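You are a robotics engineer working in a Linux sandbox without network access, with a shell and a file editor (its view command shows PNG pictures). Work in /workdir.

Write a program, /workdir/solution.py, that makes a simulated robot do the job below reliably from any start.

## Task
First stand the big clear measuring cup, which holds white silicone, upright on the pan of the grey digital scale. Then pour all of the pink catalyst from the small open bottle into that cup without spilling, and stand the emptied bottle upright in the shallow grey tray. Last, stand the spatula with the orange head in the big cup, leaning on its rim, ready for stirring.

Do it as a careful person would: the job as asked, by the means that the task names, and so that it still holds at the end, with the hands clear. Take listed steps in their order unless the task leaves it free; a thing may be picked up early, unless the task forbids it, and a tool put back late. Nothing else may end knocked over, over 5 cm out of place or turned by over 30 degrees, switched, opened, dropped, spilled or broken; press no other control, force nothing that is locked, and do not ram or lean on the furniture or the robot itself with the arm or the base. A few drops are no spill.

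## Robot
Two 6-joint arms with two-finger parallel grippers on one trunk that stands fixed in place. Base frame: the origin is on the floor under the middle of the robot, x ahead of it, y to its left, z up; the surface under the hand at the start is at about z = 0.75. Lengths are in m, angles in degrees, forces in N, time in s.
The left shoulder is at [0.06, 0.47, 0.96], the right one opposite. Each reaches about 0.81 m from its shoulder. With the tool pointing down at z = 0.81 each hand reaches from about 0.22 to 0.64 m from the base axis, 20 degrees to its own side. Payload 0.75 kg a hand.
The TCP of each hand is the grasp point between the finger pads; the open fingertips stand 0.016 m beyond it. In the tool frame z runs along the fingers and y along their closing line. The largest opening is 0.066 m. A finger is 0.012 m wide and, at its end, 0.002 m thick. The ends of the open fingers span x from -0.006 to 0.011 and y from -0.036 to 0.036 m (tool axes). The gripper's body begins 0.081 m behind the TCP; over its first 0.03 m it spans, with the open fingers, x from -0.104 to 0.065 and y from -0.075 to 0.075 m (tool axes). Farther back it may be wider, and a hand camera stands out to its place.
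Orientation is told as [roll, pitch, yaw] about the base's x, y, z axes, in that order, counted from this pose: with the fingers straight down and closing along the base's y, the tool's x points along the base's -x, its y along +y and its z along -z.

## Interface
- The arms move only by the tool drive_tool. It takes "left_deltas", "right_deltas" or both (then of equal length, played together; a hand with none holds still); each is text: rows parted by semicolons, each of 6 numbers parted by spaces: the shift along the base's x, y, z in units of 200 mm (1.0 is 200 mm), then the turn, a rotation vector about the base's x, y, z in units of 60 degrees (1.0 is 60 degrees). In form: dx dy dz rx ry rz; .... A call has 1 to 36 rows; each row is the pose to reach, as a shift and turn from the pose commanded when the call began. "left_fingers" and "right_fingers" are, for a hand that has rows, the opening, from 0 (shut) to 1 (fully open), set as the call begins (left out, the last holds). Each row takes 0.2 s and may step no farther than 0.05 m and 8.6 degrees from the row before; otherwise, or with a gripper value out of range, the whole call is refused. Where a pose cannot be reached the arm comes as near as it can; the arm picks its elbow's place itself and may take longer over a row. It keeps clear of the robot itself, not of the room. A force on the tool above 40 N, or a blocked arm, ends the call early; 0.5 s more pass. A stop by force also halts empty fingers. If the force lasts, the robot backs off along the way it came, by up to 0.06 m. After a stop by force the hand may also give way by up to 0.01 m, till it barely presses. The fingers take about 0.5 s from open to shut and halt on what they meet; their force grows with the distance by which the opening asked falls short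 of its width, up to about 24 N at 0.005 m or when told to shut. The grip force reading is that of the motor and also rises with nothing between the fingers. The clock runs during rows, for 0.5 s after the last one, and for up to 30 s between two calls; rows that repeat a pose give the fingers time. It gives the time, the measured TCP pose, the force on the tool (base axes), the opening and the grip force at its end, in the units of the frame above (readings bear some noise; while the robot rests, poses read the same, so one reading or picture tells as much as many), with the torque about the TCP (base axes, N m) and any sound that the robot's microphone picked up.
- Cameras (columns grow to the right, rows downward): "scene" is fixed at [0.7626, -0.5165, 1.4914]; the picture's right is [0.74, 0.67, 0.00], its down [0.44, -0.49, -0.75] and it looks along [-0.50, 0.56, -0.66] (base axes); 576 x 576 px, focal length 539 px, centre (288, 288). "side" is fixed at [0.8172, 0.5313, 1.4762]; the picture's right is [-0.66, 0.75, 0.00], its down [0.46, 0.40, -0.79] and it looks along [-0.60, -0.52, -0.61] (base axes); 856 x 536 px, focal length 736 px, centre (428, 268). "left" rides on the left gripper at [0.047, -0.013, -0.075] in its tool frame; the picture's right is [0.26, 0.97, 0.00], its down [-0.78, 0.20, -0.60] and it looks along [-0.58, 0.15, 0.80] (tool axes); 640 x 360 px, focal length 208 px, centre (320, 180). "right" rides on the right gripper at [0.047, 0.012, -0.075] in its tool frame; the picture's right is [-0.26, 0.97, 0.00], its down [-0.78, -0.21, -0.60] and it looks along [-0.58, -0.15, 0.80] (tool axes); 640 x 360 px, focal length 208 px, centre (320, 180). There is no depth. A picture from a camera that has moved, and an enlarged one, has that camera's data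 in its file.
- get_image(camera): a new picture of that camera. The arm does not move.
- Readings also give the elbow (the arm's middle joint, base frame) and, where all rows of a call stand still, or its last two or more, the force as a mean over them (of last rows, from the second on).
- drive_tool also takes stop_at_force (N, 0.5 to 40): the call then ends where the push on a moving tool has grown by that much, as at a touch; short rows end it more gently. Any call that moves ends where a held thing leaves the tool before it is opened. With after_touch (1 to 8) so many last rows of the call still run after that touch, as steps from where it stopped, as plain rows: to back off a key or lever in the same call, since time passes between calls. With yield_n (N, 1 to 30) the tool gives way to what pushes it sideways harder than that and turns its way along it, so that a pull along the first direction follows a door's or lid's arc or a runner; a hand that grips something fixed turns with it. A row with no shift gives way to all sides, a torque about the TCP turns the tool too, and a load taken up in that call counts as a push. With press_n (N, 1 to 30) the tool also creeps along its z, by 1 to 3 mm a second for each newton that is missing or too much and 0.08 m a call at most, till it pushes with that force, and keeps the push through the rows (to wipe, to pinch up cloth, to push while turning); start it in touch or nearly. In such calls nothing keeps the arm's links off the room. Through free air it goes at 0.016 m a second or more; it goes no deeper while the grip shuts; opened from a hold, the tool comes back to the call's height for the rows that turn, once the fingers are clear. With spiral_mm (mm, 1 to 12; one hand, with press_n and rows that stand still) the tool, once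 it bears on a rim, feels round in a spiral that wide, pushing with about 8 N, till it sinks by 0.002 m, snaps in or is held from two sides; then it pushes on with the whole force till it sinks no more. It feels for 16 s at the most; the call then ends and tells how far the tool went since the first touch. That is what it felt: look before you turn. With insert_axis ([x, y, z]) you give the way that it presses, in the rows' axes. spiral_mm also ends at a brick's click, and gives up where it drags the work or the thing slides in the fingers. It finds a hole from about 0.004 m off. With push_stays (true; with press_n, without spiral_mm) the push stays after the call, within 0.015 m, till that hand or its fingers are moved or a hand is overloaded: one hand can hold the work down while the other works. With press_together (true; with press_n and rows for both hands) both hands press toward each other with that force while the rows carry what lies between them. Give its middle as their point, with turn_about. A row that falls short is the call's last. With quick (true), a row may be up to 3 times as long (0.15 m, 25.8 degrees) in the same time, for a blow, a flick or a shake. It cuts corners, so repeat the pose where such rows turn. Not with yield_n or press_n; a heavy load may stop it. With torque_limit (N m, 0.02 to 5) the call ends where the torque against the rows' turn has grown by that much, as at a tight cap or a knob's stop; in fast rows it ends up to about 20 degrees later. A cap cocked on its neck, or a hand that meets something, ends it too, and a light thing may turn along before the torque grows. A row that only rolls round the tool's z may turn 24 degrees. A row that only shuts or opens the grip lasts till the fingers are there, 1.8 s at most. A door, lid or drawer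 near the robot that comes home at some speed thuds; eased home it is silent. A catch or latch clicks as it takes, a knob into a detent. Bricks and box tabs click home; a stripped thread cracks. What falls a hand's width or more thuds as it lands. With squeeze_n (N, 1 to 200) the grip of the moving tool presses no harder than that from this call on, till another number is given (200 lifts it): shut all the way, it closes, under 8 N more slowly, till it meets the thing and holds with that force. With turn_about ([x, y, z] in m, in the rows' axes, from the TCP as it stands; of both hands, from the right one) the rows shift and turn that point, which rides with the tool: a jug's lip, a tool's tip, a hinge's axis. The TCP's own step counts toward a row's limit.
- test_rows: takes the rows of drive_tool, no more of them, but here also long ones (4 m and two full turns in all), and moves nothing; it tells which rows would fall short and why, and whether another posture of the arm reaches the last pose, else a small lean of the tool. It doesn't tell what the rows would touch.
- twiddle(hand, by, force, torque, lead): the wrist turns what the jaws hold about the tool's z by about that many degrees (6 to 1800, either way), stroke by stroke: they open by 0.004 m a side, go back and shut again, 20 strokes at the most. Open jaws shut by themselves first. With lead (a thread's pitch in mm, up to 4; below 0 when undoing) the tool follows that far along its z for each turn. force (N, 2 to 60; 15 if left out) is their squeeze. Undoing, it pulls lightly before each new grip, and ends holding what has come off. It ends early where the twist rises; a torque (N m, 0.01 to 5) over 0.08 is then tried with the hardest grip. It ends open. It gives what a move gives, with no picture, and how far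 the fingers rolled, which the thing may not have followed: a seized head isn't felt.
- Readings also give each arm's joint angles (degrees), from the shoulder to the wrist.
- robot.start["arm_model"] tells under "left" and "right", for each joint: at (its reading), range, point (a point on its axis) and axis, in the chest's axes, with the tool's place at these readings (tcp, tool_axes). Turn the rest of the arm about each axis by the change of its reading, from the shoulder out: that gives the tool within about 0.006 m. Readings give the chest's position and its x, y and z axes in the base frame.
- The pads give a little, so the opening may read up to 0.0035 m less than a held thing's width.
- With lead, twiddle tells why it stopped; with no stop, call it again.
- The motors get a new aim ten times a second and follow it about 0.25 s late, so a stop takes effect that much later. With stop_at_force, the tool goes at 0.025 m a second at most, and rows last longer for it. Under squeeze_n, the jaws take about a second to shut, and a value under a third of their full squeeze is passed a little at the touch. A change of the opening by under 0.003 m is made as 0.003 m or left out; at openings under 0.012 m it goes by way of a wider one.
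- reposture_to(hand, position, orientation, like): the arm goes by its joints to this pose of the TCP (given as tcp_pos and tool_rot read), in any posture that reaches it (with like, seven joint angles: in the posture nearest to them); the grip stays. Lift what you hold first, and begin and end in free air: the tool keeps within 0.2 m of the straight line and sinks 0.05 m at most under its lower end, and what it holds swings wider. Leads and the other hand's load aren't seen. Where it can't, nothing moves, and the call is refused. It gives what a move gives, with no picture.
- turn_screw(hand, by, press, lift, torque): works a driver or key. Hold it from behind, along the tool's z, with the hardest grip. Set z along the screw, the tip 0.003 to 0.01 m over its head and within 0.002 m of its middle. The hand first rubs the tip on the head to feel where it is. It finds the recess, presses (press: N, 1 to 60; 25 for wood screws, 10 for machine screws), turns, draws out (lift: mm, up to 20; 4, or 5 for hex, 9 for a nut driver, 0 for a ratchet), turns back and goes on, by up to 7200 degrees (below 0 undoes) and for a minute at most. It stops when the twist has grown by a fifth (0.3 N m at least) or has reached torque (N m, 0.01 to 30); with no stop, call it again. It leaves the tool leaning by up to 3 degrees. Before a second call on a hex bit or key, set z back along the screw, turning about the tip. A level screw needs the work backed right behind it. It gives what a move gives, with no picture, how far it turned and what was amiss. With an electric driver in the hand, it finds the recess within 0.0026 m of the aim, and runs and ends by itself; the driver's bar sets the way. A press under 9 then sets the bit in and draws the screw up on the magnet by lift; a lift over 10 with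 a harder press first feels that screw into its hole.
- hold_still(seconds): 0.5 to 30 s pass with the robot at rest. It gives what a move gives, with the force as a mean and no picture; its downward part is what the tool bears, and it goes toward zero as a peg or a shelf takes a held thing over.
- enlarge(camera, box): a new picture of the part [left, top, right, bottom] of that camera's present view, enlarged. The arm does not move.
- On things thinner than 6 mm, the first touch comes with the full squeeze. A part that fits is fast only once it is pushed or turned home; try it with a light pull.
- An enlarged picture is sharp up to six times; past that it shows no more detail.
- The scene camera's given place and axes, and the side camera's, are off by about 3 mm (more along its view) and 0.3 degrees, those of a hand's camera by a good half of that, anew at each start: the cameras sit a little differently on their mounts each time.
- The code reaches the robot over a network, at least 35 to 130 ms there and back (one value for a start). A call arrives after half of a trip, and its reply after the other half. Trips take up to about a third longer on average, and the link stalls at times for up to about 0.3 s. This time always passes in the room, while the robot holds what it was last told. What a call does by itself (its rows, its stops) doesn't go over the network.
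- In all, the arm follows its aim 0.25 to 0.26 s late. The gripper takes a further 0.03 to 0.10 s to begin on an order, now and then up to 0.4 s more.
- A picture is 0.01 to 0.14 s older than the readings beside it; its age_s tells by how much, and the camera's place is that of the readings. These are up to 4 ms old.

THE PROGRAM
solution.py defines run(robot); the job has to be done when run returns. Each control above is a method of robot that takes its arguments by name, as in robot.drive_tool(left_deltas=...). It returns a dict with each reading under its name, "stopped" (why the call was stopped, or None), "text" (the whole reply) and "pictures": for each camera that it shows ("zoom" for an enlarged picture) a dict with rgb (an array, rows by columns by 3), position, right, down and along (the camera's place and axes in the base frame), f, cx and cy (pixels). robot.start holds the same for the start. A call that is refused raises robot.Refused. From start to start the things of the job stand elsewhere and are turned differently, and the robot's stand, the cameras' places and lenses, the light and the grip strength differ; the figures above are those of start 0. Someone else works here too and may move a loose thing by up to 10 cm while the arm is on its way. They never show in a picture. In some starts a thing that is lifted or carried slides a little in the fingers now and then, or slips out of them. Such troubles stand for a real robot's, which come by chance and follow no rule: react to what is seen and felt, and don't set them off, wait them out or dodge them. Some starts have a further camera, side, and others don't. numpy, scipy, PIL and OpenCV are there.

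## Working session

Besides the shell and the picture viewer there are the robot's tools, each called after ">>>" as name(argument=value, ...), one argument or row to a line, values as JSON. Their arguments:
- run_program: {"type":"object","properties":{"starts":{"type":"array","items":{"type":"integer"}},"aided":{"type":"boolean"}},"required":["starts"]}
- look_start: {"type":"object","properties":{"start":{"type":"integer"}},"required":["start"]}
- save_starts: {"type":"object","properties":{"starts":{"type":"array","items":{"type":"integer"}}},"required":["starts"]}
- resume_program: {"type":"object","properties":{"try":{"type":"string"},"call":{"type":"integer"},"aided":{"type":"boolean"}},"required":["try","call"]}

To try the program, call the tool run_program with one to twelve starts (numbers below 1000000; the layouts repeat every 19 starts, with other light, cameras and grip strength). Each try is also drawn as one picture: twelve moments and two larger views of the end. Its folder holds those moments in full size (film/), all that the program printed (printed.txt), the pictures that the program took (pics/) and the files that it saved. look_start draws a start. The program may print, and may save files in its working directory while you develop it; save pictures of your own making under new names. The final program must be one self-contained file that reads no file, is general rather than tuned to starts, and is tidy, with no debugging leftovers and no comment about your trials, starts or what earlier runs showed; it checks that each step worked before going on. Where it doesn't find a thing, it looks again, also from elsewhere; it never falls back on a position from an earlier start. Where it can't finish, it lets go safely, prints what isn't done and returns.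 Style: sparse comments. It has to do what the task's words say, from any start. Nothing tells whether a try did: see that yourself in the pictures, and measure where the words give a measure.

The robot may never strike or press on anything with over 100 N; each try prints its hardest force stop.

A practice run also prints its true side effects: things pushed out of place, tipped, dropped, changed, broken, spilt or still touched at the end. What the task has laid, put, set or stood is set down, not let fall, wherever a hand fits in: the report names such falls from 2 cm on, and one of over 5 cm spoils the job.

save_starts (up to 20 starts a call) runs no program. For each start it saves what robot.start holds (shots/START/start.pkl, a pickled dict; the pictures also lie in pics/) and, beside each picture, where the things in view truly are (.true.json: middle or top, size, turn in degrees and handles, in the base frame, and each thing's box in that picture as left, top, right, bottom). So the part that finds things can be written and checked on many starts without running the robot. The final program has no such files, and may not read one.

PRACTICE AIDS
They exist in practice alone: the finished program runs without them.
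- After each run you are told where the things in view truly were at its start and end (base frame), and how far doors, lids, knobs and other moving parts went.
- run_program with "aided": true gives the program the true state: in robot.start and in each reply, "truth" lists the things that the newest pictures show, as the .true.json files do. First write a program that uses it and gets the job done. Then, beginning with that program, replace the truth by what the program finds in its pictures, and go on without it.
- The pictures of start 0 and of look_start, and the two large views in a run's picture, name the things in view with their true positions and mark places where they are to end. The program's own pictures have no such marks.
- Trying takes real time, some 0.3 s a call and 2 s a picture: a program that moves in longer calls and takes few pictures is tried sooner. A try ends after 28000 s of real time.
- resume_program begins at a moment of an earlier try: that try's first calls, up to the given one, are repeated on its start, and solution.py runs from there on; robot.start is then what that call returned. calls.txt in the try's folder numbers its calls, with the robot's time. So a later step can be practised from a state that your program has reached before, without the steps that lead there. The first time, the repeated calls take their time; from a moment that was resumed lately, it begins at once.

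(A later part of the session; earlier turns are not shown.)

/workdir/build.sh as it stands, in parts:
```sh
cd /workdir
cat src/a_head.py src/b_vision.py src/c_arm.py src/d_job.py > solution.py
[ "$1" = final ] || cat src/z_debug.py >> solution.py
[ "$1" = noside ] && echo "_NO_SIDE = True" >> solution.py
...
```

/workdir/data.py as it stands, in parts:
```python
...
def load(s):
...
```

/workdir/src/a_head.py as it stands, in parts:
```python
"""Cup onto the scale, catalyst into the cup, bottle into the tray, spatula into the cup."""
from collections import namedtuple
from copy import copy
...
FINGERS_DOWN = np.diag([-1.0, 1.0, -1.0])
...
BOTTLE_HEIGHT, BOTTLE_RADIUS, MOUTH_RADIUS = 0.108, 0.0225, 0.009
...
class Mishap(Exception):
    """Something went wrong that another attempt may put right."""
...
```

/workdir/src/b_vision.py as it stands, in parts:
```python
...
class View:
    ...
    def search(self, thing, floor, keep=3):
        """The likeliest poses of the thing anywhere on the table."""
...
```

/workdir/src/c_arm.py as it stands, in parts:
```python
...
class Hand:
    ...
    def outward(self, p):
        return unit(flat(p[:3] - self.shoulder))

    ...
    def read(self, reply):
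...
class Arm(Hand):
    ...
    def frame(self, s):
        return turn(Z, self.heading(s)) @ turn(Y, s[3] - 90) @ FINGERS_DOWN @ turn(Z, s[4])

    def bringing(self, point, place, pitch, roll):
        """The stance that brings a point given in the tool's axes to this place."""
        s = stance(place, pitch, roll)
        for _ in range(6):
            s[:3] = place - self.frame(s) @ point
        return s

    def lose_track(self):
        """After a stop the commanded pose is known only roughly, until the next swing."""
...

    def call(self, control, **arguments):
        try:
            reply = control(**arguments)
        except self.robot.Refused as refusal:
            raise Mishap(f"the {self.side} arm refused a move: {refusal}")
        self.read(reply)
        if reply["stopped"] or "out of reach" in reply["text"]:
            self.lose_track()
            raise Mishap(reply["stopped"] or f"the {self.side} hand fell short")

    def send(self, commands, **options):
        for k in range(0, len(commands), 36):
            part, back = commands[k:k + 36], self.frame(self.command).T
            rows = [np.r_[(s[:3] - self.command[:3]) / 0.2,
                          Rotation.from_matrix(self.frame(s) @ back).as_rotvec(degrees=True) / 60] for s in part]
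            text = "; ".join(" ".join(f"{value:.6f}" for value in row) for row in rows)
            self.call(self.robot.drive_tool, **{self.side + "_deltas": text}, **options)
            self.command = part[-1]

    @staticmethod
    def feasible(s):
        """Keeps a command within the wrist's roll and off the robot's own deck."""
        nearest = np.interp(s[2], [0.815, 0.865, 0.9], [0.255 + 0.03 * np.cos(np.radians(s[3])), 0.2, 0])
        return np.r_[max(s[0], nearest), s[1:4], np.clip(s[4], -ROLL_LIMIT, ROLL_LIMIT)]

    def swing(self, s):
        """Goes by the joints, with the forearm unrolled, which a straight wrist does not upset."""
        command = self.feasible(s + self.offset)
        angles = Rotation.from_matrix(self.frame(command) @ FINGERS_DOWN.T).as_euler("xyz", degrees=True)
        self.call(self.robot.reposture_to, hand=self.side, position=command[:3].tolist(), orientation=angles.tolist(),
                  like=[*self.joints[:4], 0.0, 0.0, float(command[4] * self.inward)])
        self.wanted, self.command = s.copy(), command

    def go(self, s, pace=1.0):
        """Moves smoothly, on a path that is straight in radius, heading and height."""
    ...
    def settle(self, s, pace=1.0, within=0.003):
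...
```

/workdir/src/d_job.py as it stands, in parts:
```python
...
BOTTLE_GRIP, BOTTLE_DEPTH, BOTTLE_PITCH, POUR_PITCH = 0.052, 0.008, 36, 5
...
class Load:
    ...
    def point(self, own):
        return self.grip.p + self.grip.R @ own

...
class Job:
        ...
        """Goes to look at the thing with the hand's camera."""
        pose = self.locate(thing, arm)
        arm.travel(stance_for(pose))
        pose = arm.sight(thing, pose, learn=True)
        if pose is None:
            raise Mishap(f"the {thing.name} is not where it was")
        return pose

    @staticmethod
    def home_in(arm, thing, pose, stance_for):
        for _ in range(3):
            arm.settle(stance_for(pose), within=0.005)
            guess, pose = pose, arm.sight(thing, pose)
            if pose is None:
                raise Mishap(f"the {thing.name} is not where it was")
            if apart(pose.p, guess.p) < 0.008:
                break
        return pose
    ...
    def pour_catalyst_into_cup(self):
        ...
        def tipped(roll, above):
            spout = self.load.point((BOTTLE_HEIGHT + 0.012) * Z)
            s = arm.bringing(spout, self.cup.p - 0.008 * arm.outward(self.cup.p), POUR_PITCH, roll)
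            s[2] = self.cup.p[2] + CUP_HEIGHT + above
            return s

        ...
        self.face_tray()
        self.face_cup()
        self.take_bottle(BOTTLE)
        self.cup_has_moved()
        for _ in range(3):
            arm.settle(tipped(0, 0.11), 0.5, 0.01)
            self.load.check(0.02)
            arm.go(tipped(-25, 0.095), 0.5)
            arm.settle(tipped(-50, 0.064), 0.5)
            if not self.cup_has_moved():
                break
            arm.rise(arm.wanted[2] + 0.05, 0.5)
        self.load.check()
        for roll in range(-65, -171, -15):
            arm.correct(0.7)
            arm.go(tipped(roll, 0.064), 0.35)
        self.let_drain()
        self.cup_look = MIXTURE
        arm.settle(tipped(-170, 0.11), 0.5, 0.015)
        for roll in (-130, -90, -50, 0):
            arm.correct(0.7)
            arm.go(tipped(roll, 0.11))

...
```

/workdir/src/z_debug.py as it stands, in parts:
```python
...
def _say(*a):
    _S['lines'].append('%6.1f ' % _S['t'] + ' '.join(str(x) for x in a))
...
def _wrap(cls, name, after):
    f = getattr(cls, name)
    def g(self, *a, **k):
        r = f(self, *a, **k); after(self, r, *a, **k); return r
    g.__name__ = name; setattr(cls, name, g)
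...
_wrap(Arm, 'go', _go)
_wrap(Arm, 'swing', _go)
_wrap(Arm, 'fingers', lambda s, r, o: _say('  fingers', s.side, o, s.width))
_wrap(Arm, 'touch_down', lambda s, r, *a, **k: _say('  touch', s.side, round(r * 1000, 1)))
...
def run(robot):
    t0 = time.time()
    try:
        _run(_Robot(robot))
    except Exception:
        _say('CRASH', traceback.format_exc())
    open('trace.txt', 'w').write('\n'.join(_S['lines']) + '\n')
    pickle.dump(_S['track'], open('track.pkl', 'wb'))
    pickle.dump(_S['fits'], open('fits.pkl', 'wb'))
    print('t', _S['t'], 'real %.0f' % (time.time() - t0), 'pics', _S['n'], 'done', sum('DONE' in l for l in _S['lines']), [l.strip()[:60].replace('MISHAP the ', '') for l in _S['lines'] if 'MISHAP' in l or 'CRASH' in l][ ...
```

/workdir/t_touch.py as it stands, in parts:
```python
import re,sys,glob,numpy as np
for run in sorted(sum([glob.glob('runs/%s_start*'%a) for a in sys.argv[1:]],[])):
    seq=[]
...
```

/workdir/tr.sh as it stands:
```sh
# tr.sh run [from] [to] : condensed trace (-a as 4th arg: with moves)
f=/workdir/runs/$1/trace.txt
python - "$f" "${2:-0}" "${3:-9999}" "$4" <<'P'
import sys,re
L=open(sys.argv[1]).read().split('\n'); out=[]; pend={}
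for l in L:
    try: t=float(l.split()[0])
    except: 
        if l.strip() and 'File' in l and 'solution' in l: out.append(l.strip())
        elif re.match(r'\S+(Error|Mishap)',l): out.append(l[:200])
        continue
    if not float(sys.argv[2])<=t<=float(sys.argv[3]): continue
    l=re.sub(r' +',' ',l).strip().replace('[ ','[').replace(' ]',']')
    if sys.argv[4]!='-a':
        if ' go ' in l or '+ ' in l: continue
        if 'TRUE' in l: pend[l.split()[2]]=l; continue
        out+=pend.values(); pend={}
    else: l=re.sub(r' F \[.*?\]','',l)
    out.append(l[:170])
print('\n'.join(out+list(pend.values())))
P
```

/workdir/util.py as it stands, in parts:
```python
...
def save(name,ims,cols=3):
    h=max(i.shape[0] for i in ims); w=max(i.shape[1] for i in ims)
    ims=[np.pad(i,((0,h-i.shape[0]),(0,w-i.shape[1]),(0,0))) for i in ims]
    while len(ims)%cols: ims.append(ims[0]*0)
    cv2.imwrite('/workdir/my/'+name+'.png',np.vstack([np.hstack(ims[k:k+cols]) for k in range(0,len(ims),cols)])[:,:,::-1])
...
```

```bash
cd /workdir && grep "TRUE cup" runs/017_start14/trace.txt | sed 's/  */ /g' | tail -8; sh tr.sh 017_start14 112 180 -a | cut -c1-150 | grep -v "fit.*+" | head -70; grep "!!" runs/017_start17/trace.txt | cut -c1-500
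```

```text
 52.7 TRUE cup [0.443, 0.096, 0.837] yaw -32.0 tilt 1
 137.0 TRUE cup [0.444, 0.095, 0.835] yaw -32.0 tilt 0
 140.9 TRUE cup [0.453, 0.091, 0.834] yaw -28.0 tilt 2
 143.7 TRUE cup [0.461, 0.087, 0.837] yaw -24.0 tilt 6
 146.3 TRUE cup [0.46, 0.086, 0.834] yaw -13.0 tilt 0
 148.9 TRUE cup [0.462, 0.077, 0.836] yaw 1.0 tilt 4
 151.5 TRUE cup [0.468, 0.071, 0.841] yaw 3.0 tilt 12
 154.1 TRUE cup [0.462, 0.075, 0.836] yaw 4.0 tilt 0
113.2 TRUE bottle [0.536, -0.093, 0.804] yaw -129.0 tilt 0
113.2 fingers right 0 0.0407
113.2 fit 38 right empty bottle 0.97 seen 0.91 [0.043 0.001 0.03] up [-43.9 -3.] yaw -129
115.1 TRUE bottle [0.535, -0.095, 0.81] yaw -129.0 tilt 1
115.1 go r [0.55 -0.096 0.834 36. 0.] err [-1.4 -0.7 -22.4] off [7. -4. 6. -0. 2.] w 0.0407 q [37 42 0 93 1 -6 1] #95
116.5 TRUE bottle [0.536, -0.093, 0.831] yaw -129.0 tilt 0
116.5 go r [0.55 -0.096 0.834 36. 0.] err [-0.1 1.1 -0.5] off [8. -3. 28. -2. 2.] w 0.0407 q [37 39 0 94 -2 -6 4] #96
116.5 fit 39 right empty bottle 1.02 seen 0.87 [0.043 0.002 0.03] up [-43.5 -3.3] yaw -129
120.6 TRUE bottle [0.537, -0.117, 0.994] yaw -132.0 tilt 1
120.6 go r [0.543 -0.12 1. 36. 0.] err [5.2 2.4 -2.8] off [8. -3. 28. -2. 2.] w 0.0407 q [35 21 0 90 0 17 2] #98
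120.6 fit 40 right empty bottle 0.93 seen 0.99 [0.043 0.001 0.029] up [-43.2 -3.2] yaw -129
120.6 still cup True
127.1 TRUE bottle [0.451, 0.133, 1.014] yaw -108.0 tilt 33
127.1 go r [0.463 0.132 1.008 5. 0.] err [0.9 0.8 14.7] off [8. -3. 28. -2. 2.] w 0.0407 q [55 42 0 69 1 -16 1] #101
128.3 TRUE bottle [0.45, 0.135, 1.007] yaw -107.0 tilt 33
128.3 go r [0.463 0.132 1.008 5. 0.] err [-0.4 2.9 8.1] off [8. -4. 13. -2. 2.] w 0.0407 q [56 43 0 69 0 -18 2] #102
128.3 fit 42 right empty bottle 1.07 seen 0.90 [0.043 0.001 0.03] up [-43.4 -3.2] yaw -129
132.0 TRUE bottle [0.467, 0.122, 0.993] yaw -95.0 tilt 40
132.0 go r [0.481 0.119 0.993 5. -25.] err [-1.6 3.9 7.9] off [8. -4. 13. -2. 2.] w 0.0407 q [54 44 0 70 1 -20 -23] #104
135.0 TRUE bottle [0.482, 0.112, 0.962] yaw -88.0 tilt 56
135.0 go r [0.497 0.108 0.962 5. -50.] err [-3.1 4.7 6.8] off [8. -4. 13. -2. 2.] w 0.0407 q [52 47 0 71 1 -23 -48] #105
136.0 TRUE bottle [0.486, 0.108, 0.959] yaw -88.0 tilt 56
136.0 go r [0.497 0.108 0.962 5. -50.] err [0.6 0.7 3.3] off [11. -9. 7. -1. 2.] w 0.0407 q [52 47 0 71 0 -23 -48] #106
137.0 TRUE cup [0.444, 0.095, 0.835] yaw -32.0 tilt 0
137.0 TRUE bottle [0.486, 0.106, 0.954] yaw -88.0 tilt 55
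137.0 go r [0.497 0.108 0.962 5. -50.] err [0.5 -0.5 -1.4] off [10. -10. 3. -0. 2.] w 0.0407 q [52 47 0 71 0 -23 -47] #107
137.0 still cup True
137.0 fit 44 right empty bottle 0.96 seen 0.77 [0.044 0.002 0.029] up [-43.5 -3.6] yaw -129
140.9 TRUE cup [0.453, 0.091, 0.834] yaw -28.0 tilt 2
140.9 TRUE bottle [0.485, 0.107, 0.958] yaw -87.0 tilt 66
140.9 go r [0.503 0.103 0.962 5. -65.] err [-6.7 4.1 1.5] off [10. -9. 4. -0. 2.] w 0.0407 q [52 47 0 71 0 -23 -62] #110
143.7 TRUE cup [0.461, 0.087, 0.837] yaw -24.0 tilt 6
143.7 TRUE bottle [0.496, 0.1, 0.963] yaw -87.0 tilt 79
143.7 go r [0.508 0.1 0.962 5. -80.] err [-1.1 0.5 5.3] off [14. -12. 3. -0. 1.] w 0.0407 q [51 47 0 71 0 -23 -78] #111
146.3 TRUE cup [0.46, 0.086, 0.834] yaw -13.0 tilt 0
146.3 TRUE bottle [0.499, 0.1, 0.963] yaw -89.0 tilt 91
146.3 go r [0.51 0.1 0.962 5. -95.] err [-0.5 0.3 4.5] off [15. -12. -0. 0. 1.] w 0.0407 q [51 47 0 70 0 -22 -93] #112
148.9 TRUE cup [0.462, 0.077, 0.836] yaw 1.0 tilt 4
148.9 TRUE bottle [0.502, 0.099, 0.963] yaw -94.0 tilt 104
148.9 go r [0.51 0.101 0.962 5. -110.] err [3.2 -2.2 3.5] off [16. -13. -3. 0. 1.] w 0.0403 q [51 48 0 70 0 -22 -110] #113
151.5 TRUE cup [0.468, 0.071, 0.841] yaw 3.0 tilt 12
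151.5 TRUE bottle [0.5, 0.101, 0.957] yaw -100.0 tilt 114
151.5 go r [0.507 0.105 0.962 5. -125.] err [5. -5. -4.3] off [13. -11. -6. 1. 2.] w 0.0403 q [51 48 0 70 0 -22 -124] #114
154.1 TRUE cup [0.462, 0.075, 0.836] yaw 4.0 tilt 0
154.1 TRUE bottle [0.491, 0.109, 0.95] yaw -108.0 tilt 122
154.1 go r [0.502 0.111 0.962 5. -140.] err [0.9 -2.6 -10.9] off [10. -8. -3. 0. 2.] w 0.0403 q [52 49 0 70 0 -22 -137] #115
156.8 TRUE bottle [0.481, 0.118, 0.953] yaw -121.0 tilt 131
156.8 go r [0.494 0.118 0.962 5. -155.] err [0.1 -1.1 -9.1] off [9. -6. 5. -0. 2.] w 0.0403 q [53 49 0 69 1 -22 -154] #116
159.7 TRUE bottle [0.472, 0.127, 0.958] yaw -132.0 tilt 136
159.7 go r [0.485 0.126 0.962 5. -170.] err [0.9 -0.2 -4.2] off [9. -5. 11. -1. 2.] w 0.0403 q [54 49 0 68 0 -21 -168] #117
165.2 share 45 right 0.0
167.0 TRUE bottle [0.473, 0.129, 0.977] yaw -133.0 tilt 134
167.0 go r [0.485 0.126 1.008 5. -170.] err [1.5 1.6 -31.1] off [9. -5. 11. -1. 2.] w 0.0403 q [54 47 0 66 -1 -16 -167] #120
168.4 TRUE bottle [0.473, 0.128, 1.008] yaw -133.0 tilt 136
168.4 go r [0.485 0.126 1.008 5. -170.] err [1.3 0.5 0.4] off [8. -7. 42. -4. 2.] w 0.0403 q [54 45 0 66 1 -16 -169] #121
171.0 TRUE bottle [0.494, 0.111, 1.013] yaw -103.0 tilt 118
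171.0 go r [0.506 0.107 1.008 5. -130.] err [-0.3 3.8 6.3] off [7. -7. 42. -4. 2.] w 0.0403 q [52 44 0 67 0 -16 -128] #122
173.6 TRUE bottle [0.499, 0.101, 1.008] yaw -89.0 tilt 88
173.6 go r [0.51 0.1 1.008 5. -90.] err [-0.6 1.8 4.] off [7. -10. 38. -3. 2.] w 0.0403 q [51 43 0 69 0 -17 -88] #123
176.2 TRUE bottle [0.488, 0.106, 1.002] yaw -89.0 tilt 56
176.2 go r [0.496 0.108 1.008 5. -50.] err [2.4 -1.9 1.] off [7. -11. 35. -3. 3.] w 0.0403 q [52 43 0 70 0 -17 -48] #124
179.2 TRUE bottle [0.449, 0.131, 1.0] yaw -108.0 tilt 32
179.2 go r [0.462 0.132 1.008 5. 0.] err [-0.3 -0.5 0.9] off [6. -10. 34. -3. 3.] w 0.0403 q [55 43 0 70 -1 -17 3] #125
179.2 DONE pour_catalyst_into_cup
179.2 CRASH Traceback (most recent call last):
File "solution.py", line 1119, in run
File "solution.py", line 1052, in run
IndexError: list index out of range
 106.3   !! drive_tool None {'right hand out of reach, approached as far as the arm can': "row 5 (row 5: the arm can't take that pose from this posture; short by 0.022 m and 0.0 degrees)"}
```

```bash
cd /workdir && ls runs/017_start14/film runs/017_start13/film; python - <<'E'
import glob,cv2,numpy as np,util
ims=[]
for r in ('017_start14','017_start13','017_start16'):
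    fs=sorted(glob.glob(f'runs/{r}/film/*.png'))
    for f in fs[8:11]:
        im=cv2.imread(f)[:,:,::-1]; h,w=im.shape[:2]; ims.append(cv2.resize(im,(560,int(560*h/w))))
util.save('z',ims,3)
E
```

```text
runs/017_start13/film:
00_0s.png
01_13s.png
02_27s.png
03_42s.png
04_58s.png
05_70s.png
06_82s.png
07_100s.png
08_120s.png
09_135s.png
10_159s.png
11_180s.png

runs/017_start14/film:
00_0s.png
01_12s.png
02_21s.png
03_41s.png
04_60s.png
05_75s.png
06_82s.png
07_99s.png
08_121s.png
09_144s.png
10_160s.png
11_179s.png
```

View /workdir/my/z.png

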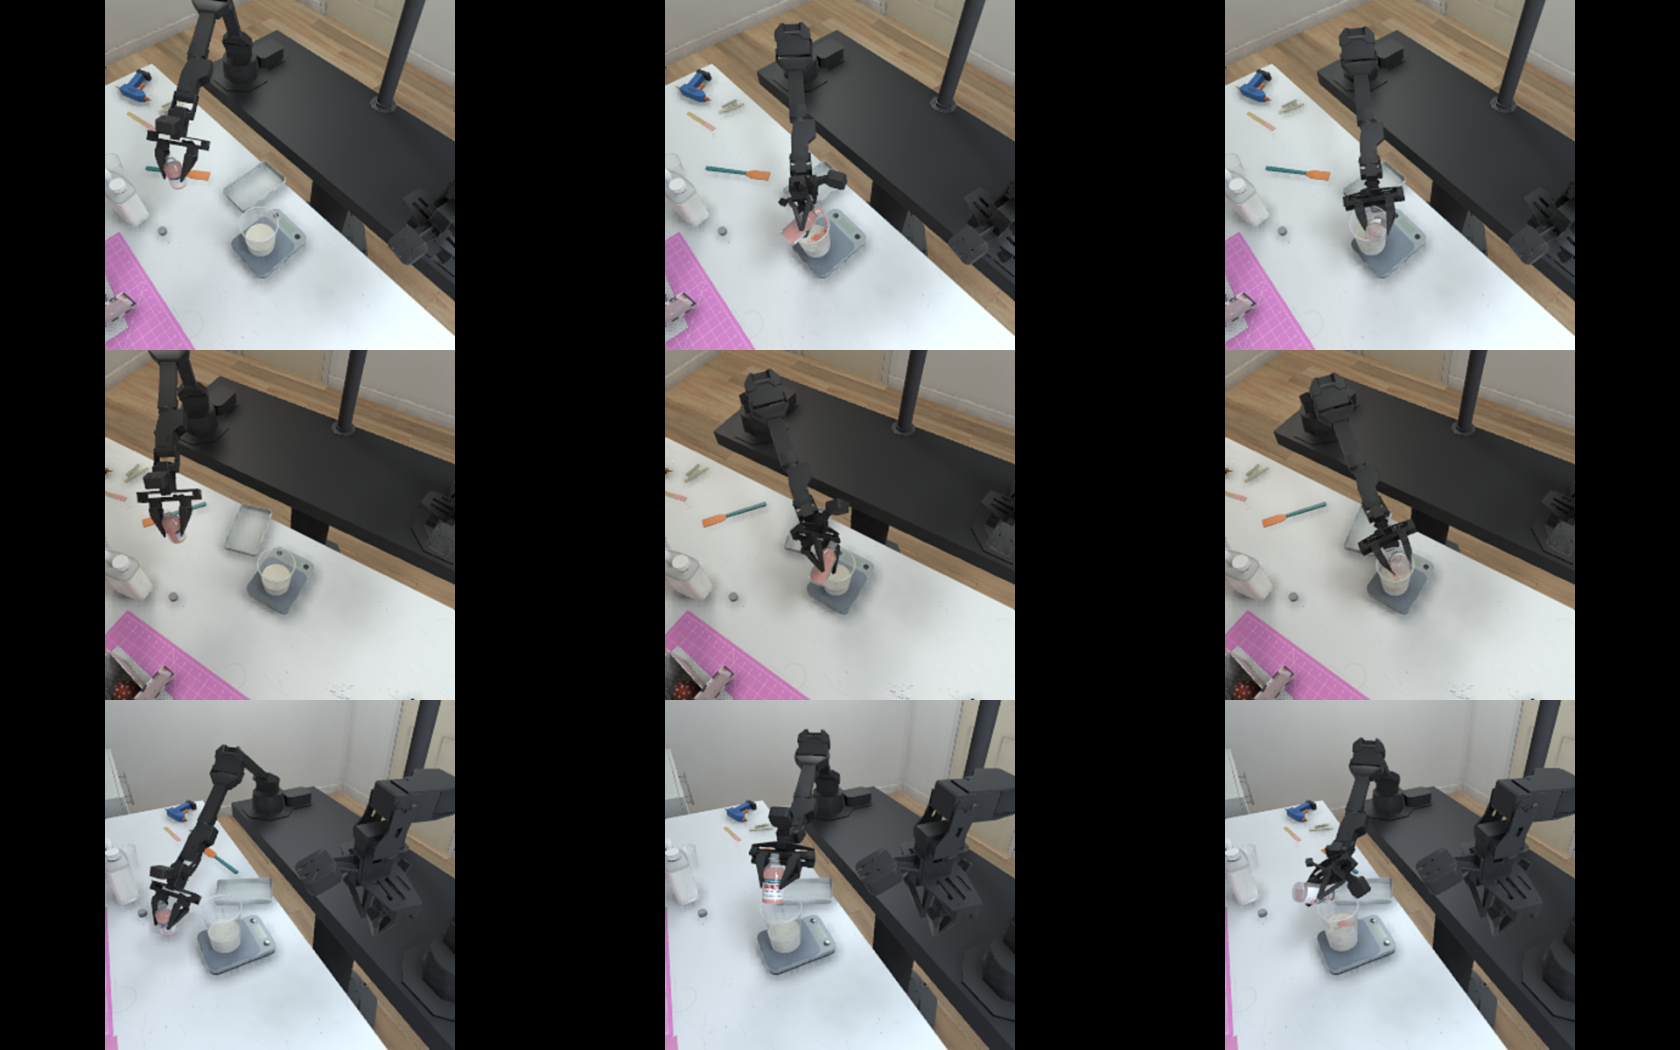

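```bash
cd /workdir && python - <<'E'
def sub(f,a,b):
    s=open(f).read(); assert s.count(a)==1,(f,a,s.count(a)); open(f,'w').write(s.replace(a,b))
J,A='src/d_job.py','src/c_arm.py'
sub(J,'''            spout = self.load.point((BOTTLE_HEIGHT + 0.012) * Z)
            s = arm.bringing(spout, self.cup.p - 0.008 * arm.outward(self.cup.p), POUR_PITCH, roll)
''','''            """Rolled on its side, the hand is pitched more steeply to keep its rail off the cup's rim."""
            spout, pitch = self.load.point((BOTTLE_HEIGHT + 0.016) * Z), np.interp(-roll, [110, 170], [16, POUR_PITCH])
            s = arm.bringing(spout, self.cup.p - 0.01 * arm.outward(self.cup.p), pitch, roll)
''')
sub(J,'arm.settle(tipped(-50, 0.064), 0.5)','arm.settle(tipped(-50, 0.075), 0.5)')
sub(J,'arm.go(tipped(roll, 0.064), 0.35)','arm.go(tipped(roll, 0.075), 0.35)')
sub('src/a_head.py','from collections','import re\nfrom collections')
a=open(A).read(); i=a.index('    def call'); j=a.index('    @staticmethod\n    def feasible')
a=a[:i]+'''    def call(self, control, **arguments):
        """Returns the number of a row that stuck at a straight wrist, or 0."""
        try:
            reply = control(**arguments)
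        except self.robot.Refused as refusal:
            self.lose_track()
            raise Mishap(f"the {self.side} arm refused a move: {refusal}")
        self.read(reply)
        stuck = re.search(r"row (\\d+): the arm can't take that pose from this posture", reply["text"])
        if reply["stopped"] or "out of reach" in reply["text"] and not stuck:
            self.lose_track()
            raise Mishap(reply["stopped"] or f"the {self.side} hand fell short")
        return int(stuck[1]) if stuck else 0

    def reposture(self, command):
        """Goes by the joints, with the forearm unrolled, which a straight wrist does not upset."""
        angles = Rotation.from_matrix(self.frame(command) @ FINGERS_DOWN.T).as_euler("xyz", degrees=True)
        self.call(self.robot.reposture_to, hand=self.side, position=command[:3].tolist(), orientation=angles.tolist(),
                  like=[*self.joints[:4], 0.0, 0.0, float(command[4] * self.inward)])
        self.command = command

    def send(self, commands, **options):
        while commands:
            part, back = commands[:36], self.frame(self.command).T
            rows = [np.r_[(s[:3] - self.command[:3]) / 0.2,
                          Rotation.from_matrix(self.frame(s) @ back).as_rotvec(degrees=True) / 60] for s in part]
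            text = "; ".join(" ".join(f"{value:.6f}" for value in row) for row in rows)
            stuck = self.call(self.robot.drive_tool, **{self.side + "_deltas": text}, **options)
            if stuck:
                part = commands[:stuck + 1]
                self.reposture(part[-1])
            self.command, commands = part[-1], commands[len(part):]

'''+a[j:]
i=a.index('    def swing'); j=a.index('    def go(')
a=a[:i]+'''    def swing(self, s):
        self.reposture(self.feasible(s + self.offset))
        self.wanted = s.copy()

'''+a[j:]
open(A,'w').write(a)
E
grep -n "^ *8[5-8]\b" runs/017_start17/calls.txt | cut -c1-700
```

```text
85:85 101.6 s drive_tool
86:86 104.5 s reposture_to
87:87 106.3 s drive_tool
88:88 107.9 s drive_tool
```

```bash
cd /workdir && python - <<'E'
def sub(f,a,b):
    s=open(f).read(); assert s.count(a)==1,(f,a,s.count(a)); open(f,'w').write(s.replace(a,b))
sub('src/c_arm.py','''as refusal:
            self.lose_track()
''','''as refusal:
            self.wanted = self.command - self.offset
''')
s=open('src/z_debug.py').read()
s=s.replace("_wrap(Arm, 'swing', _go)","_wrap(Arm, 'swing', _go)\n_wrap(Arm, 'call', lambda s, r, *a, **k: r and _say('  STUCK', r))")
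s=s.replace("if 'MISHAP' in l or 'CRASH' in l]","if 'MISHAP' in l or 'CRASH' in l or 'STUCK' in l]")
open('src/z_debug.py','w').write(s)
E
sh build.sh
```

```text
1140 solution.py
```

>>> run_program(
  starts=[13,14,15,16,17,18],
  aided=true,
)

```text
start 13: the program ran to its end; ended at 300 s after 205 calls; force stops 0; side effects: none; picture: runs/018_start13/film.png
truly, at the start (base frame, m): big measuring cup middle [0.497, 0.342, 0.811], turned 44.0 degrees; scale pan top [0.442, 0.1, 0.775], turned -88.0 degrees; catalyst bottle middle [0.542, -0.132, 0.804], turned -103.0 degrees; drying tray middle [0.322, -0.083, 0.761], turned 15.0 degrees; mixing spatula middle [0.393, -0.338, 0.754], turned -36.0 degrees; scale power key middle [0.351, 0.147, 0.772], slid to -0.0 (shut 0.0, open 0.002); scale tare key middle [0.351, 0.053, 0.772], slid to -0.0 (shut 0.0, open 0.002); digital scale middle [0.42, 0.1, 0.762], turned -90.0 degrees
truly, at the end (base frame, m): big measuring cup middle [0.452, 0.104, 0.836], turned 13.0 degrees; scale pan top [0.442, 0.1, 0.775], turned -88.0 degrees; catalyst bottle middle [0.325, -0.083, 0.808], turned -82.0 degrees; drying tray middle [0.323, -0.082, 0.761], turned 15.0 degrees; mixing spatula middle [0.464, 0.08, 0.874], turned 116.0 degrees; hot glue stick middle [0.33, -0.575, 0.755], turned -15.0 degrees; hot glue stick middle [0.32, -0.605, 0.755], turned -2.0 degrees; used stick with cured rubber on it middle [0.45, -0.6, 0.751], turned -78.0 degrees; scale power key middle [0.351, 0.147, 0.772], slid to -0.0 (shut 0.0, open 0.002); silicone can cap middle [0.66, -0.236, 0.92], turned -82.0 degrees; small measuring cup middle [0.63, -0.425, 0.788], turned -70.0 degrees
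truly, parts that move: scale power key slides from 0 (shut) to 2 (open) mm: -0 at the start, -0 to -0 on the way, -0 at the end; scale tare key slides from 0 (shut) to 2 (open) mm: -0 at the start, -0 to -0 on the way, -0 at the end; top pedestal drawer slides from 0 (shut) to 455 (open) mm: 0 at the start, 0 to 0 on the way, 0 at the end
t 300.1 real 1100 pics 64 done 4 []

start 14: the program ran to its end; ended at 283 s after 202 calls; force stops 0; side effects: none; picture: runs/018_start14/film.png
truly, at the start (base frame, m): big measuring cup middle [0.396, 0.301, 0.811], turned -17.0 degrees; scale pan top [0.442, 0.1, 0.775], turned -88.0 degrees; catalyst bottle middle [0.533, -0.089, 0.804], turned -126.0 degrees; drying tray middle [0.326, -0.078, 0.761], turned 0.0 degrees; mixing spatula middle [0.478, -0.3, 0.754], turned 129.0 degrees; scale power key middle [0.351, 0.147, 0.772], slid to -0.0 (shut 0.0, open 0.002); scale tare key middle [0.351, 0.053, 0.772], slid to -0.0 (shut 0.0, open 0.002); digital scale middle [0.42, 0.1, 0.762], turned -90.0 degrees
truly, at the end (base frame, m): big measuring cup middle [0.447, 0.096, 0.836], turned -29.0 degrees; scale pan top [0.442, 0.1, 0.775], turned -88.0 degrees; catalyst bottle middle [0.319, -0.067, 0.808], turned -111.0 degrees; drying tray middle [0.326, -0.077, 0.761], turned 0.0 degrees; mixing spatula middle [0.46, 0.119, 0.874], turned -120.0 degrees; hot glue stick middle [0.33, -0.575, 0.755], turned -15.0 degrees; hot glue stick middle [0.32, -0.605, 0.755], turned -2.0 degrees; used stick with cured rubber on it middle [0.45, -0.6, 0.751], turned -78.0 degrees; scale power key middle [0.351, 0.147, 0.772], slid to -0.0 (shut 0.0, open 0.002); silicone can cap middle [0.66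, -0.236, 0.92], turned -82.0 degrees; small measuring cup middle [0.63, -0.425, 0.788], turned -70.0 degrees; glue gun trigger middle [0.36, -0.747, 0.766], turned to -0.0 degrees (shut 0.0, open 20.0)
truly, parts that move: scale power key slides from 0 (shut) to 2 (open) mm: -0 at the start, -0 to -0 on the way, -0 at the end; scale tare key slides from 0 (shut) to 2 (open) mm: -0 at the start, -0 to -0 on the way, -0 at the end; glue gun trigger turns from 0 (shut) to 20 (open) degrees: -0 at the start, -0 to -0 on the way, -0 at the end
t 283.3 real 1053 pics 66 done 4 []

start 15: the program ran to its end; ended at 734 s after 598 calls; force stops 0; side effects: none; picture: runs/018_start15/film.png
truly, at the start (base frame, m): big measuring cup middle [0.432, 0.336, 0.811], turned -102.0 degrees; scale pan top [0.442, 0.05, 0.775], turned -88.0 degrees; catalyst bottle middle [0.471, -0.156, 0.804], turned -107.0 degrees; drying tray middle [0.286, -0.163, 0.761], turned -91.0 degrees; mixing spatula middle [0.481, -0.298, 0.754], turned 8.0 degrees; scale power key middle [0.351, 0.097, 0.772], slid to -0.0 (shut 0.0, open 0.002); scale tare key middle [0.351, 0.003, 0.772], slid to -0.0 (shut 0.0, open 0.002); digital scale middle [0.42, 0.05, 0.762], turned -90.0 degrees
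truly, at the end (base frame, m): big measuring cup middle [0.45, 0.064, 0.836], turned -127.0 degrees; scale pan top [0.442, 0.05, 0.775], turned -88.0 degrees; catalyst bottle middle [0.302, -0.163, 0.808], turned -94.0 degrees; drying tray middle [0.287, -0.161, 0.761], turned -91.0 degrees; mixing spatula middle [0.472, 0.078, 0.875], turned -149.0 degrees; hot glue stick middle [0.33, -0.625, 0.755], turned -15.0 degrees; hot glue stick middle [0.32, -0.655, 0.755], turned -2.0 degrees; used stick with cured rubber on it middle [0.45, -0.65, 0.751], turned -78.0 degrees; silicone can cap middle [0.66, -0.286, 0.92], turned -82.0 degrees; small measuring cup middle [0.63, -0.475, 0.788], turned -70.0 degrees; notebook middle [0.365, 0.735, 0.756], turned 7.0 degrees; can of silicone middle [0.665, -0.318, 0.843], turned -82.0 degrees
truly, parts that move: scale power key slides from 0 (shut) to 2 (open) mm: -0 at the start, -0 to -0 on the way, -0 at the end; scale tare key slides from 0 (shut) to 2 (open) mm: -0 at the start, -0 to -0 on the way, -0 at the end
Not done: stand spatula in cup (the spatula is not to be found)
t 734.5 real 2746 pics 389 done 3 ['302.8 spatula does not stand in the cup', '348.6 spatula is not to be found', '395.9 spatula is not to be found', '443.5 spatula is not to be found', '491.9 spatula is not to be found']

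start 16: the program ran to its end; ended at 322 s after 242 calls; force stops 0; side effects: none; picture: runs/018_start16/film.png
truly, at the start (base frame, m): big measuring cup middle [0.306, 0.301, 0.811], turned 13.0 degrees; scale pan top [0.442, 0.1, 0.775], turned -88.0 degrees; catalyst bottle middle [0.574, -0.036, 0.804], turned 147.0 degrees; drying tray middle [0.32, -0.095, 0.761], turned 157.0 degrees; mixing spatula middle [0.332, -0.315, 0.754], turned -75.0 degrees; scale power key middle [0.351, 0.147, 0.772], slid to -0.0 (shut 0.0, open 0.002); scale tare key middle [0.351, 0.053, 0.772], slid to -0.0 (shut 0.0, open 0.002); digital scale middle [0.42, 0.1, 0.762], turned -90.0 degrees
truly, at the end (base frame, m): big measuring cup middle [0.463, 0.103, 0.836], turned 21.0 degrees; scale pan top [0.442, 0.1, 0.775], turned -88.0 degrees; catalyst bottle middle [0.322, -0.093, 0.808], turned 161.0 degrees; drying tray middle [0.321, -0.094, 0.761], turned 157.0 degrees; mixing spatula middle [0.484, 0.087, 0.875], turned 146.0 degrees; hot glue stick middle [0.33, -0.575, 0.755], turned -15.0 degrees; hot glue stick middle [0.32, -0.605, 0.755], turned -2.0 degrees; used stick with cured rubber on it middle [0.45, -0.6, 0.751], turned -78.0 degrees; scale power key middle [0.351, 0.147, 0.772], slid to -0.0 (shut 0.0, open 0.002); silicone can cap middle [0.66, -0.236, 0.92], turned -82.0 degrees; small measuring cup middle [0.63, -0.425, 0.788], turned -70.0 degrees
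truly, parts that move: scale power key slides from 0 (shut) to 2 (open) mm: -0 at the start, -0 to -0 on the way, -0 at the end; scale tare key slides from 0 (shut) to 2 (open) mm: -0 at the start, -0 to -0 on the way, -0 at the end
t 322.1 real 1106 pics 75 done 4 ['33.4 cup has slid in the fingers']

start 17: the program ran to its end; ended at 291 s after 211 calls; force stops 0; side effects: none; picture: runs/018_start17/film.png
truly, at the start (base frame, m): big measuring cup middle [0.315, 0.381, 0.811], turned 43.0 degrees; scale pan top [0.392, 0.1, 0.775], turned -88.0 degrees; catalyst bottle middle [0.491, -0.134, 0.804], turned -101.0 degrees; drying tray middle [0.305, -0.052, 0.761], turned 6.0 degrees; mixing spatula middle [0.436, -0.248, 0.754], turned 23.0 degrees; scale power key middle [0.301, 0.147, 0.772], slid to -0.0 (shut 0.0, open 0.002); scale tare key middle [0.301, 0.053, 0.772], slid to -0.0 (shut 0.0, open 0.002); digital scale middle [0.37, 0.1, 0.762], turned -90.0 degrees; silicone can cap middle [0.61, -0.236, 0.92], turned -82.0 degrees
truly, at the end (base frame, m): big measuring cup middle [0.39, 0.095, 0.836], turned 19.0 degrees; scale pan top [0.392, 0.1, 0.775], turned -88.0 degrees; catalyst bottle middle [0.296, -0.057, 0.808], turned -79.0 degrees; drying tray middle [0.306, -0.051, 0.761], turned 6.0 degrees; mixing spatula middle [0.407, 0.115, 0.874], turned -128.0 degrees; hot glue stick middle [0.28, -0.575, 0.755], turned -15.0 degrees; hot glue stick middle [0.27, -0.605, 0.755], turned -2.0 degrees; used stick with cured rubber on it middle [0.4, -0.6, 0.751], turned -78.0 degrees; silicone can cap middle [0.61, -0.236, 0.92], turned -82.0 degrees; small measuring cup middle [0.58, -0.425, 0.788], turned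 -70.0 degrees; scale power key middle [0.301, 0.147, 0.772], slid to -0.0 (shut 0.0, open 0.002); can of silicone middle [0.615, -0.268, 0.843], turned -82.0 degrees; glue gun trigger middle [0.31, -0.747, 0.766], turned to -0.0 degrees (shut 0.0, open 20.0)
truly, parts that move: scale power key slides from 0 (shut) to 2 (open) mm: -0 at the start, -0 to -0 on the way, -0 at the end; scale tare key slides from 0 (shut) to 2 (open) mm: -0 at the start, -0 to -0 on the way, -0 at the end; glue gun trigger turns from 0 (shut) to 20 (open) degrees: -0 at the start, -0 to -0 on the way, -0 at the end
t 291.2 real 1043 pics 73 done 4 []

start 18: the program ran to its end; ended at 356 s after 280 calls; force stops 0; side effects: none; picture: runs/018_start18/film.png
truly, at the start (base frame, m): big measuring cup middle [0.433, 0.278, 0.811], turned 108.0 degrees; scale pan top [0.442, 0.1, 0.775], turned -88.0 degrees; catalyst bottle middle [0.562, -0.004, 0.804], turned -70.0 degrees; drying tray middle [0.32, -0.103, 0.761], turned -162.0 degrees; mixing spatula middle [0.362, -0.289, 0.754], turned 179.0 degrees; scale power key middle [0.351, 0.147, 0.772], slid to -0.0 (shut 0.0, open 0.002); scale tare key middle [0.351, 0.053, 0.772], slid to -0.0 (shut 0.0, open 0.002); digital scale middle [0.42, 0.1, 0.762], turned -90.0 degrees
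truly, at the end (base frame, m): big measuring cup middle [0.451, 0.106, 0.836], turned 102.0 degrees; scale pan top [0.442, 0.1, 0.775], turned -88.0 degrees; catalyst bottle middle [0.319, -0.101, 0.808], turned -60.0 degrees; drying tray middle [0.322, -0.1, 0.761], turned -162.0 degrees; mixing spatula middle [0.476, 0.109, 0.875], turned -171.0 degrees; hot glue stick middle [0.33, -0.575, 0.755], turned -15.0 degrees; hot glue stick middle [0.32, -0.605, 0.755], turned -2.0 degrees; used stick with cured rubber on it middle [0.45, -0.6, 0.751], turned -78.0 degrees; scale power key middle [0.351, 0.147, 0.772], slid to -0.0 (shut 0.0, open 0.002); silicone can cap middle [0.66, -0.236, 0.92], turned -82.0 degrees; small measuring cup middle [0.63, -0.425, 0.788], turned -70.0 degrees; glue gun trigger middle [0.36, -0.747, 0.766], turned to -0.0 degrees (shut 0.0, open 20.0)
truly, parts that move: scale power key slides from 0 (shut) to 2 (open) mm: -0 at the start, -0 to -0 on the way, -0 at the end; scale tare key slides from 0 (shut) to 2 (open) mm: -0 at the start, -0 to -0 on the way, -0 at the end; glue gun trigger turns from 0 (shut) to 20 (open) degrees: -0 at the start, -0 to -0 on the way, -0 at the end
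t 355.8 real 1203 pics 82 done 4 ['238.4 spatula has slid in the fingers']
```

```bash
cd /workdir && python slips.py 018 | cut -c1-300; for s in 13 14 15 16 17 18; do echo "== $s"; grep "TRUE cup" runs/018_start$s/trace.txt | sed 's/  */ /g; s/TRUE cup //' | awk '$1>100' | tr '\n' ';' | cut -c1-500; echo; grep "share\|DONE" runs/018_start$s/trace.txt | sed 's/  */ /g' | tr '\n' ';' | cut -c1-300; echo; done; sh tr.sh 018_start16 25 48 | cut -c1-140; sh tr.sh 018_start18 228 262 | cut -c1-140
```

```text
018_start13 291 cup moved [7. 5. 0.] hand 107 mm off; 291 spatula moved [ 17. -49.   5.] hand 54 mm off; 294 spatula moved [-12.   0. -17.] hand 126 mm off
018_start14 164 bottle slid [-3.  8.  2.] z=1.008; 166 bottle slid [ 4.  8. -1.] z=1.013
018_start15 256 spatula slid [ 9. -4.  0.] z=1.058; 293 cup moved [ 6. 17. -1.] hand 110 mm off; 294 spatula moved [  8. -13.  -6.] hand 70 mm off
018_start16 32 cup slid [ 5. -0. 32.] z=0.828; 312 cup moved [12.  9. -1.] hand 107 mm off; 314 spatula moved [ -3. -15.  -8.] hand 84 mm off
018_start17 
018_start18 346 cup moved [8. 7. 0.] hand 116 mm off
== 13
 291.4 [0.452, 0.105, 0.836] yaw 13.0 tilt 0;

 67.8 DONE stand_cup_on_scale; 163.9 share 43 right 0.15; 178.2 DONE pour_catalyst_into_cup; 214.8 DONE stand_bottle_in_tray; 300.1 share 64 scene+ 1.0; 300.1 DONE stand_spatula_in_cup;

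== 14

 63.6 DONE stand_cup_on_scale; 157.8 share 45 right 0.0; 171.7 DONE pour_catalyst_into_cup; 206.1 DONE stand_bottle_in_tray; 283.3 share 66 scene+ 1.0; 283.3 DONE stand_spatula_in_cup;

== 15
 292.7 [0.449, 0.063, 0.836] yaw -127.0 tilt 0;

 66.3 DONE stand_cup_on_scale; 165.1 share 49 right 0.0; 178.9 DONE pour_catalyst_into_cup; 215.8 DONE stand_bottle_in_tray; 302.8 share 70 scene+ 0.4; 302.8 share 71 side+ 0.0;

== 16
 312.2 [0.46, 0.104, 0.836] yaw 21.0 tilt 0; 313.7 [0.463, 0.103, 0.836] yaw 21.0 tilt 0;

 99.1 DONE stand_cup_on_scale; 192.8 share 54 right 0.02; 206.5 DONE pour_catalyst_into_cup; 241.7 DONE stand_bottle_in_tray; 322.1 share 75 scene+ 1.0; 322.1 DONE stand_spatula_in_cup;

== 17
 281.2 [0.39, 0.095, 0.836] yaw 19.0 tilt 0;

 65.6 DONE stand_cup_on_scale; 162.0 share 49 right 0.0; 175.8 DONE pour_catalyst_into_cup; 209.5 DONE stand_bottle_in_tray; 291.2 share 73 scene+ 1.0; 291.2 DONE stand_spatula_in_cup;

== 18
 345.9 [0.451, 0.106, 0.836] yaw 102.0 tilt 0;

 62.1 DONE stand_cup_on_scale; 160.0 share 51 right 0.02; 173.7 DONE pour_catalyst_into_cup; 208.7 DONE stand_bottle_in_tray; 355.8 share 81 scene+ 0.08; 355.8 share 82 side+ 1.0; 355.8 DONE stand_spatula_in_cup;

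26.4 fit 12 left cup 0.68 seen 0.72 [0.301 0.306 0.752] up [-0.3 0.5] yaw -0
26.4 sight cup [0.3 0.307 0.752]
28.4 TRUE cup [0.309, 0.31, 0.811] yaw 24.0 tilt 0
28.4 fingers left 0 0.0029
28.4 fit 13 left cup 0.60 seen 0.71 [0.005 0.038 0.091] up [0.1 3.1] yaw 56
28.4 held cup [4.9 0.7 3.4] turn [-0.9 -0.1 -0.1]
30.2 TRUE cup [0.298, 0.314, 0.822] yaw 24.0 tilt 3
30.2 fit 14 left cup 0.70 seen 0.69 [0.007 0.035 0.091] up [-1.8 3.6] yaw 56
33.4 TRUE cup [0.309, 0.31, 0.845] yaw 22.0 tilt 2
33.4 fit 15 left cup 0.97 seen 0.65 [0.012 0.032 0.117] up [-1.9 4.6] yaw 55
33.4 held cup [5.4 -2.9 25.7] turn [1.1 0.1 -0.2]
33.4 MISHAP the cup has slid in the fingers
41.0 TRUE cup [0.313, 0.295, 0.813] yaw 20.0 tilt 2
42.9 touch left 2.1
45.4 TRUE cup [0.314, 0.295, 0.811] yaw 20.0 tilt 0
45.4 fingers left 0.6 0.0395
233.5 touch right -0.1
233.5 fit 65 right spatula 1.91 seen 0.94 [0.362 -0.289 0.749] up [-0.1 0.] yaw 179
233.5 sight spatula [0.362 -0.289 0.749]
235.3 fingers right 0 0.0133
235.3 fit 66 right spatula 2.17 seen 0.72 [-0.058 -0.002 0.016] up [-0.2 -0.2] yaw -179
238.4 TRUE spatula [0.363, -0.289, 0.781] yaw 179.0 tilt 1
238.4 fit 67 right spatula 2.09 seen 0.74 [-0.069 -0.003 0.024] up [-0.2 -0.5] yaw -179
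238.4 held spatula [-11.5 -0.8 7.2] turn [-0.3 0.1 -0.2]
238.4 MISHAP the spatula has slid in the fingers
258.4 TRUE spatula [0.386, -0.287, 0.755] yaw 178.0 tilt 1
```

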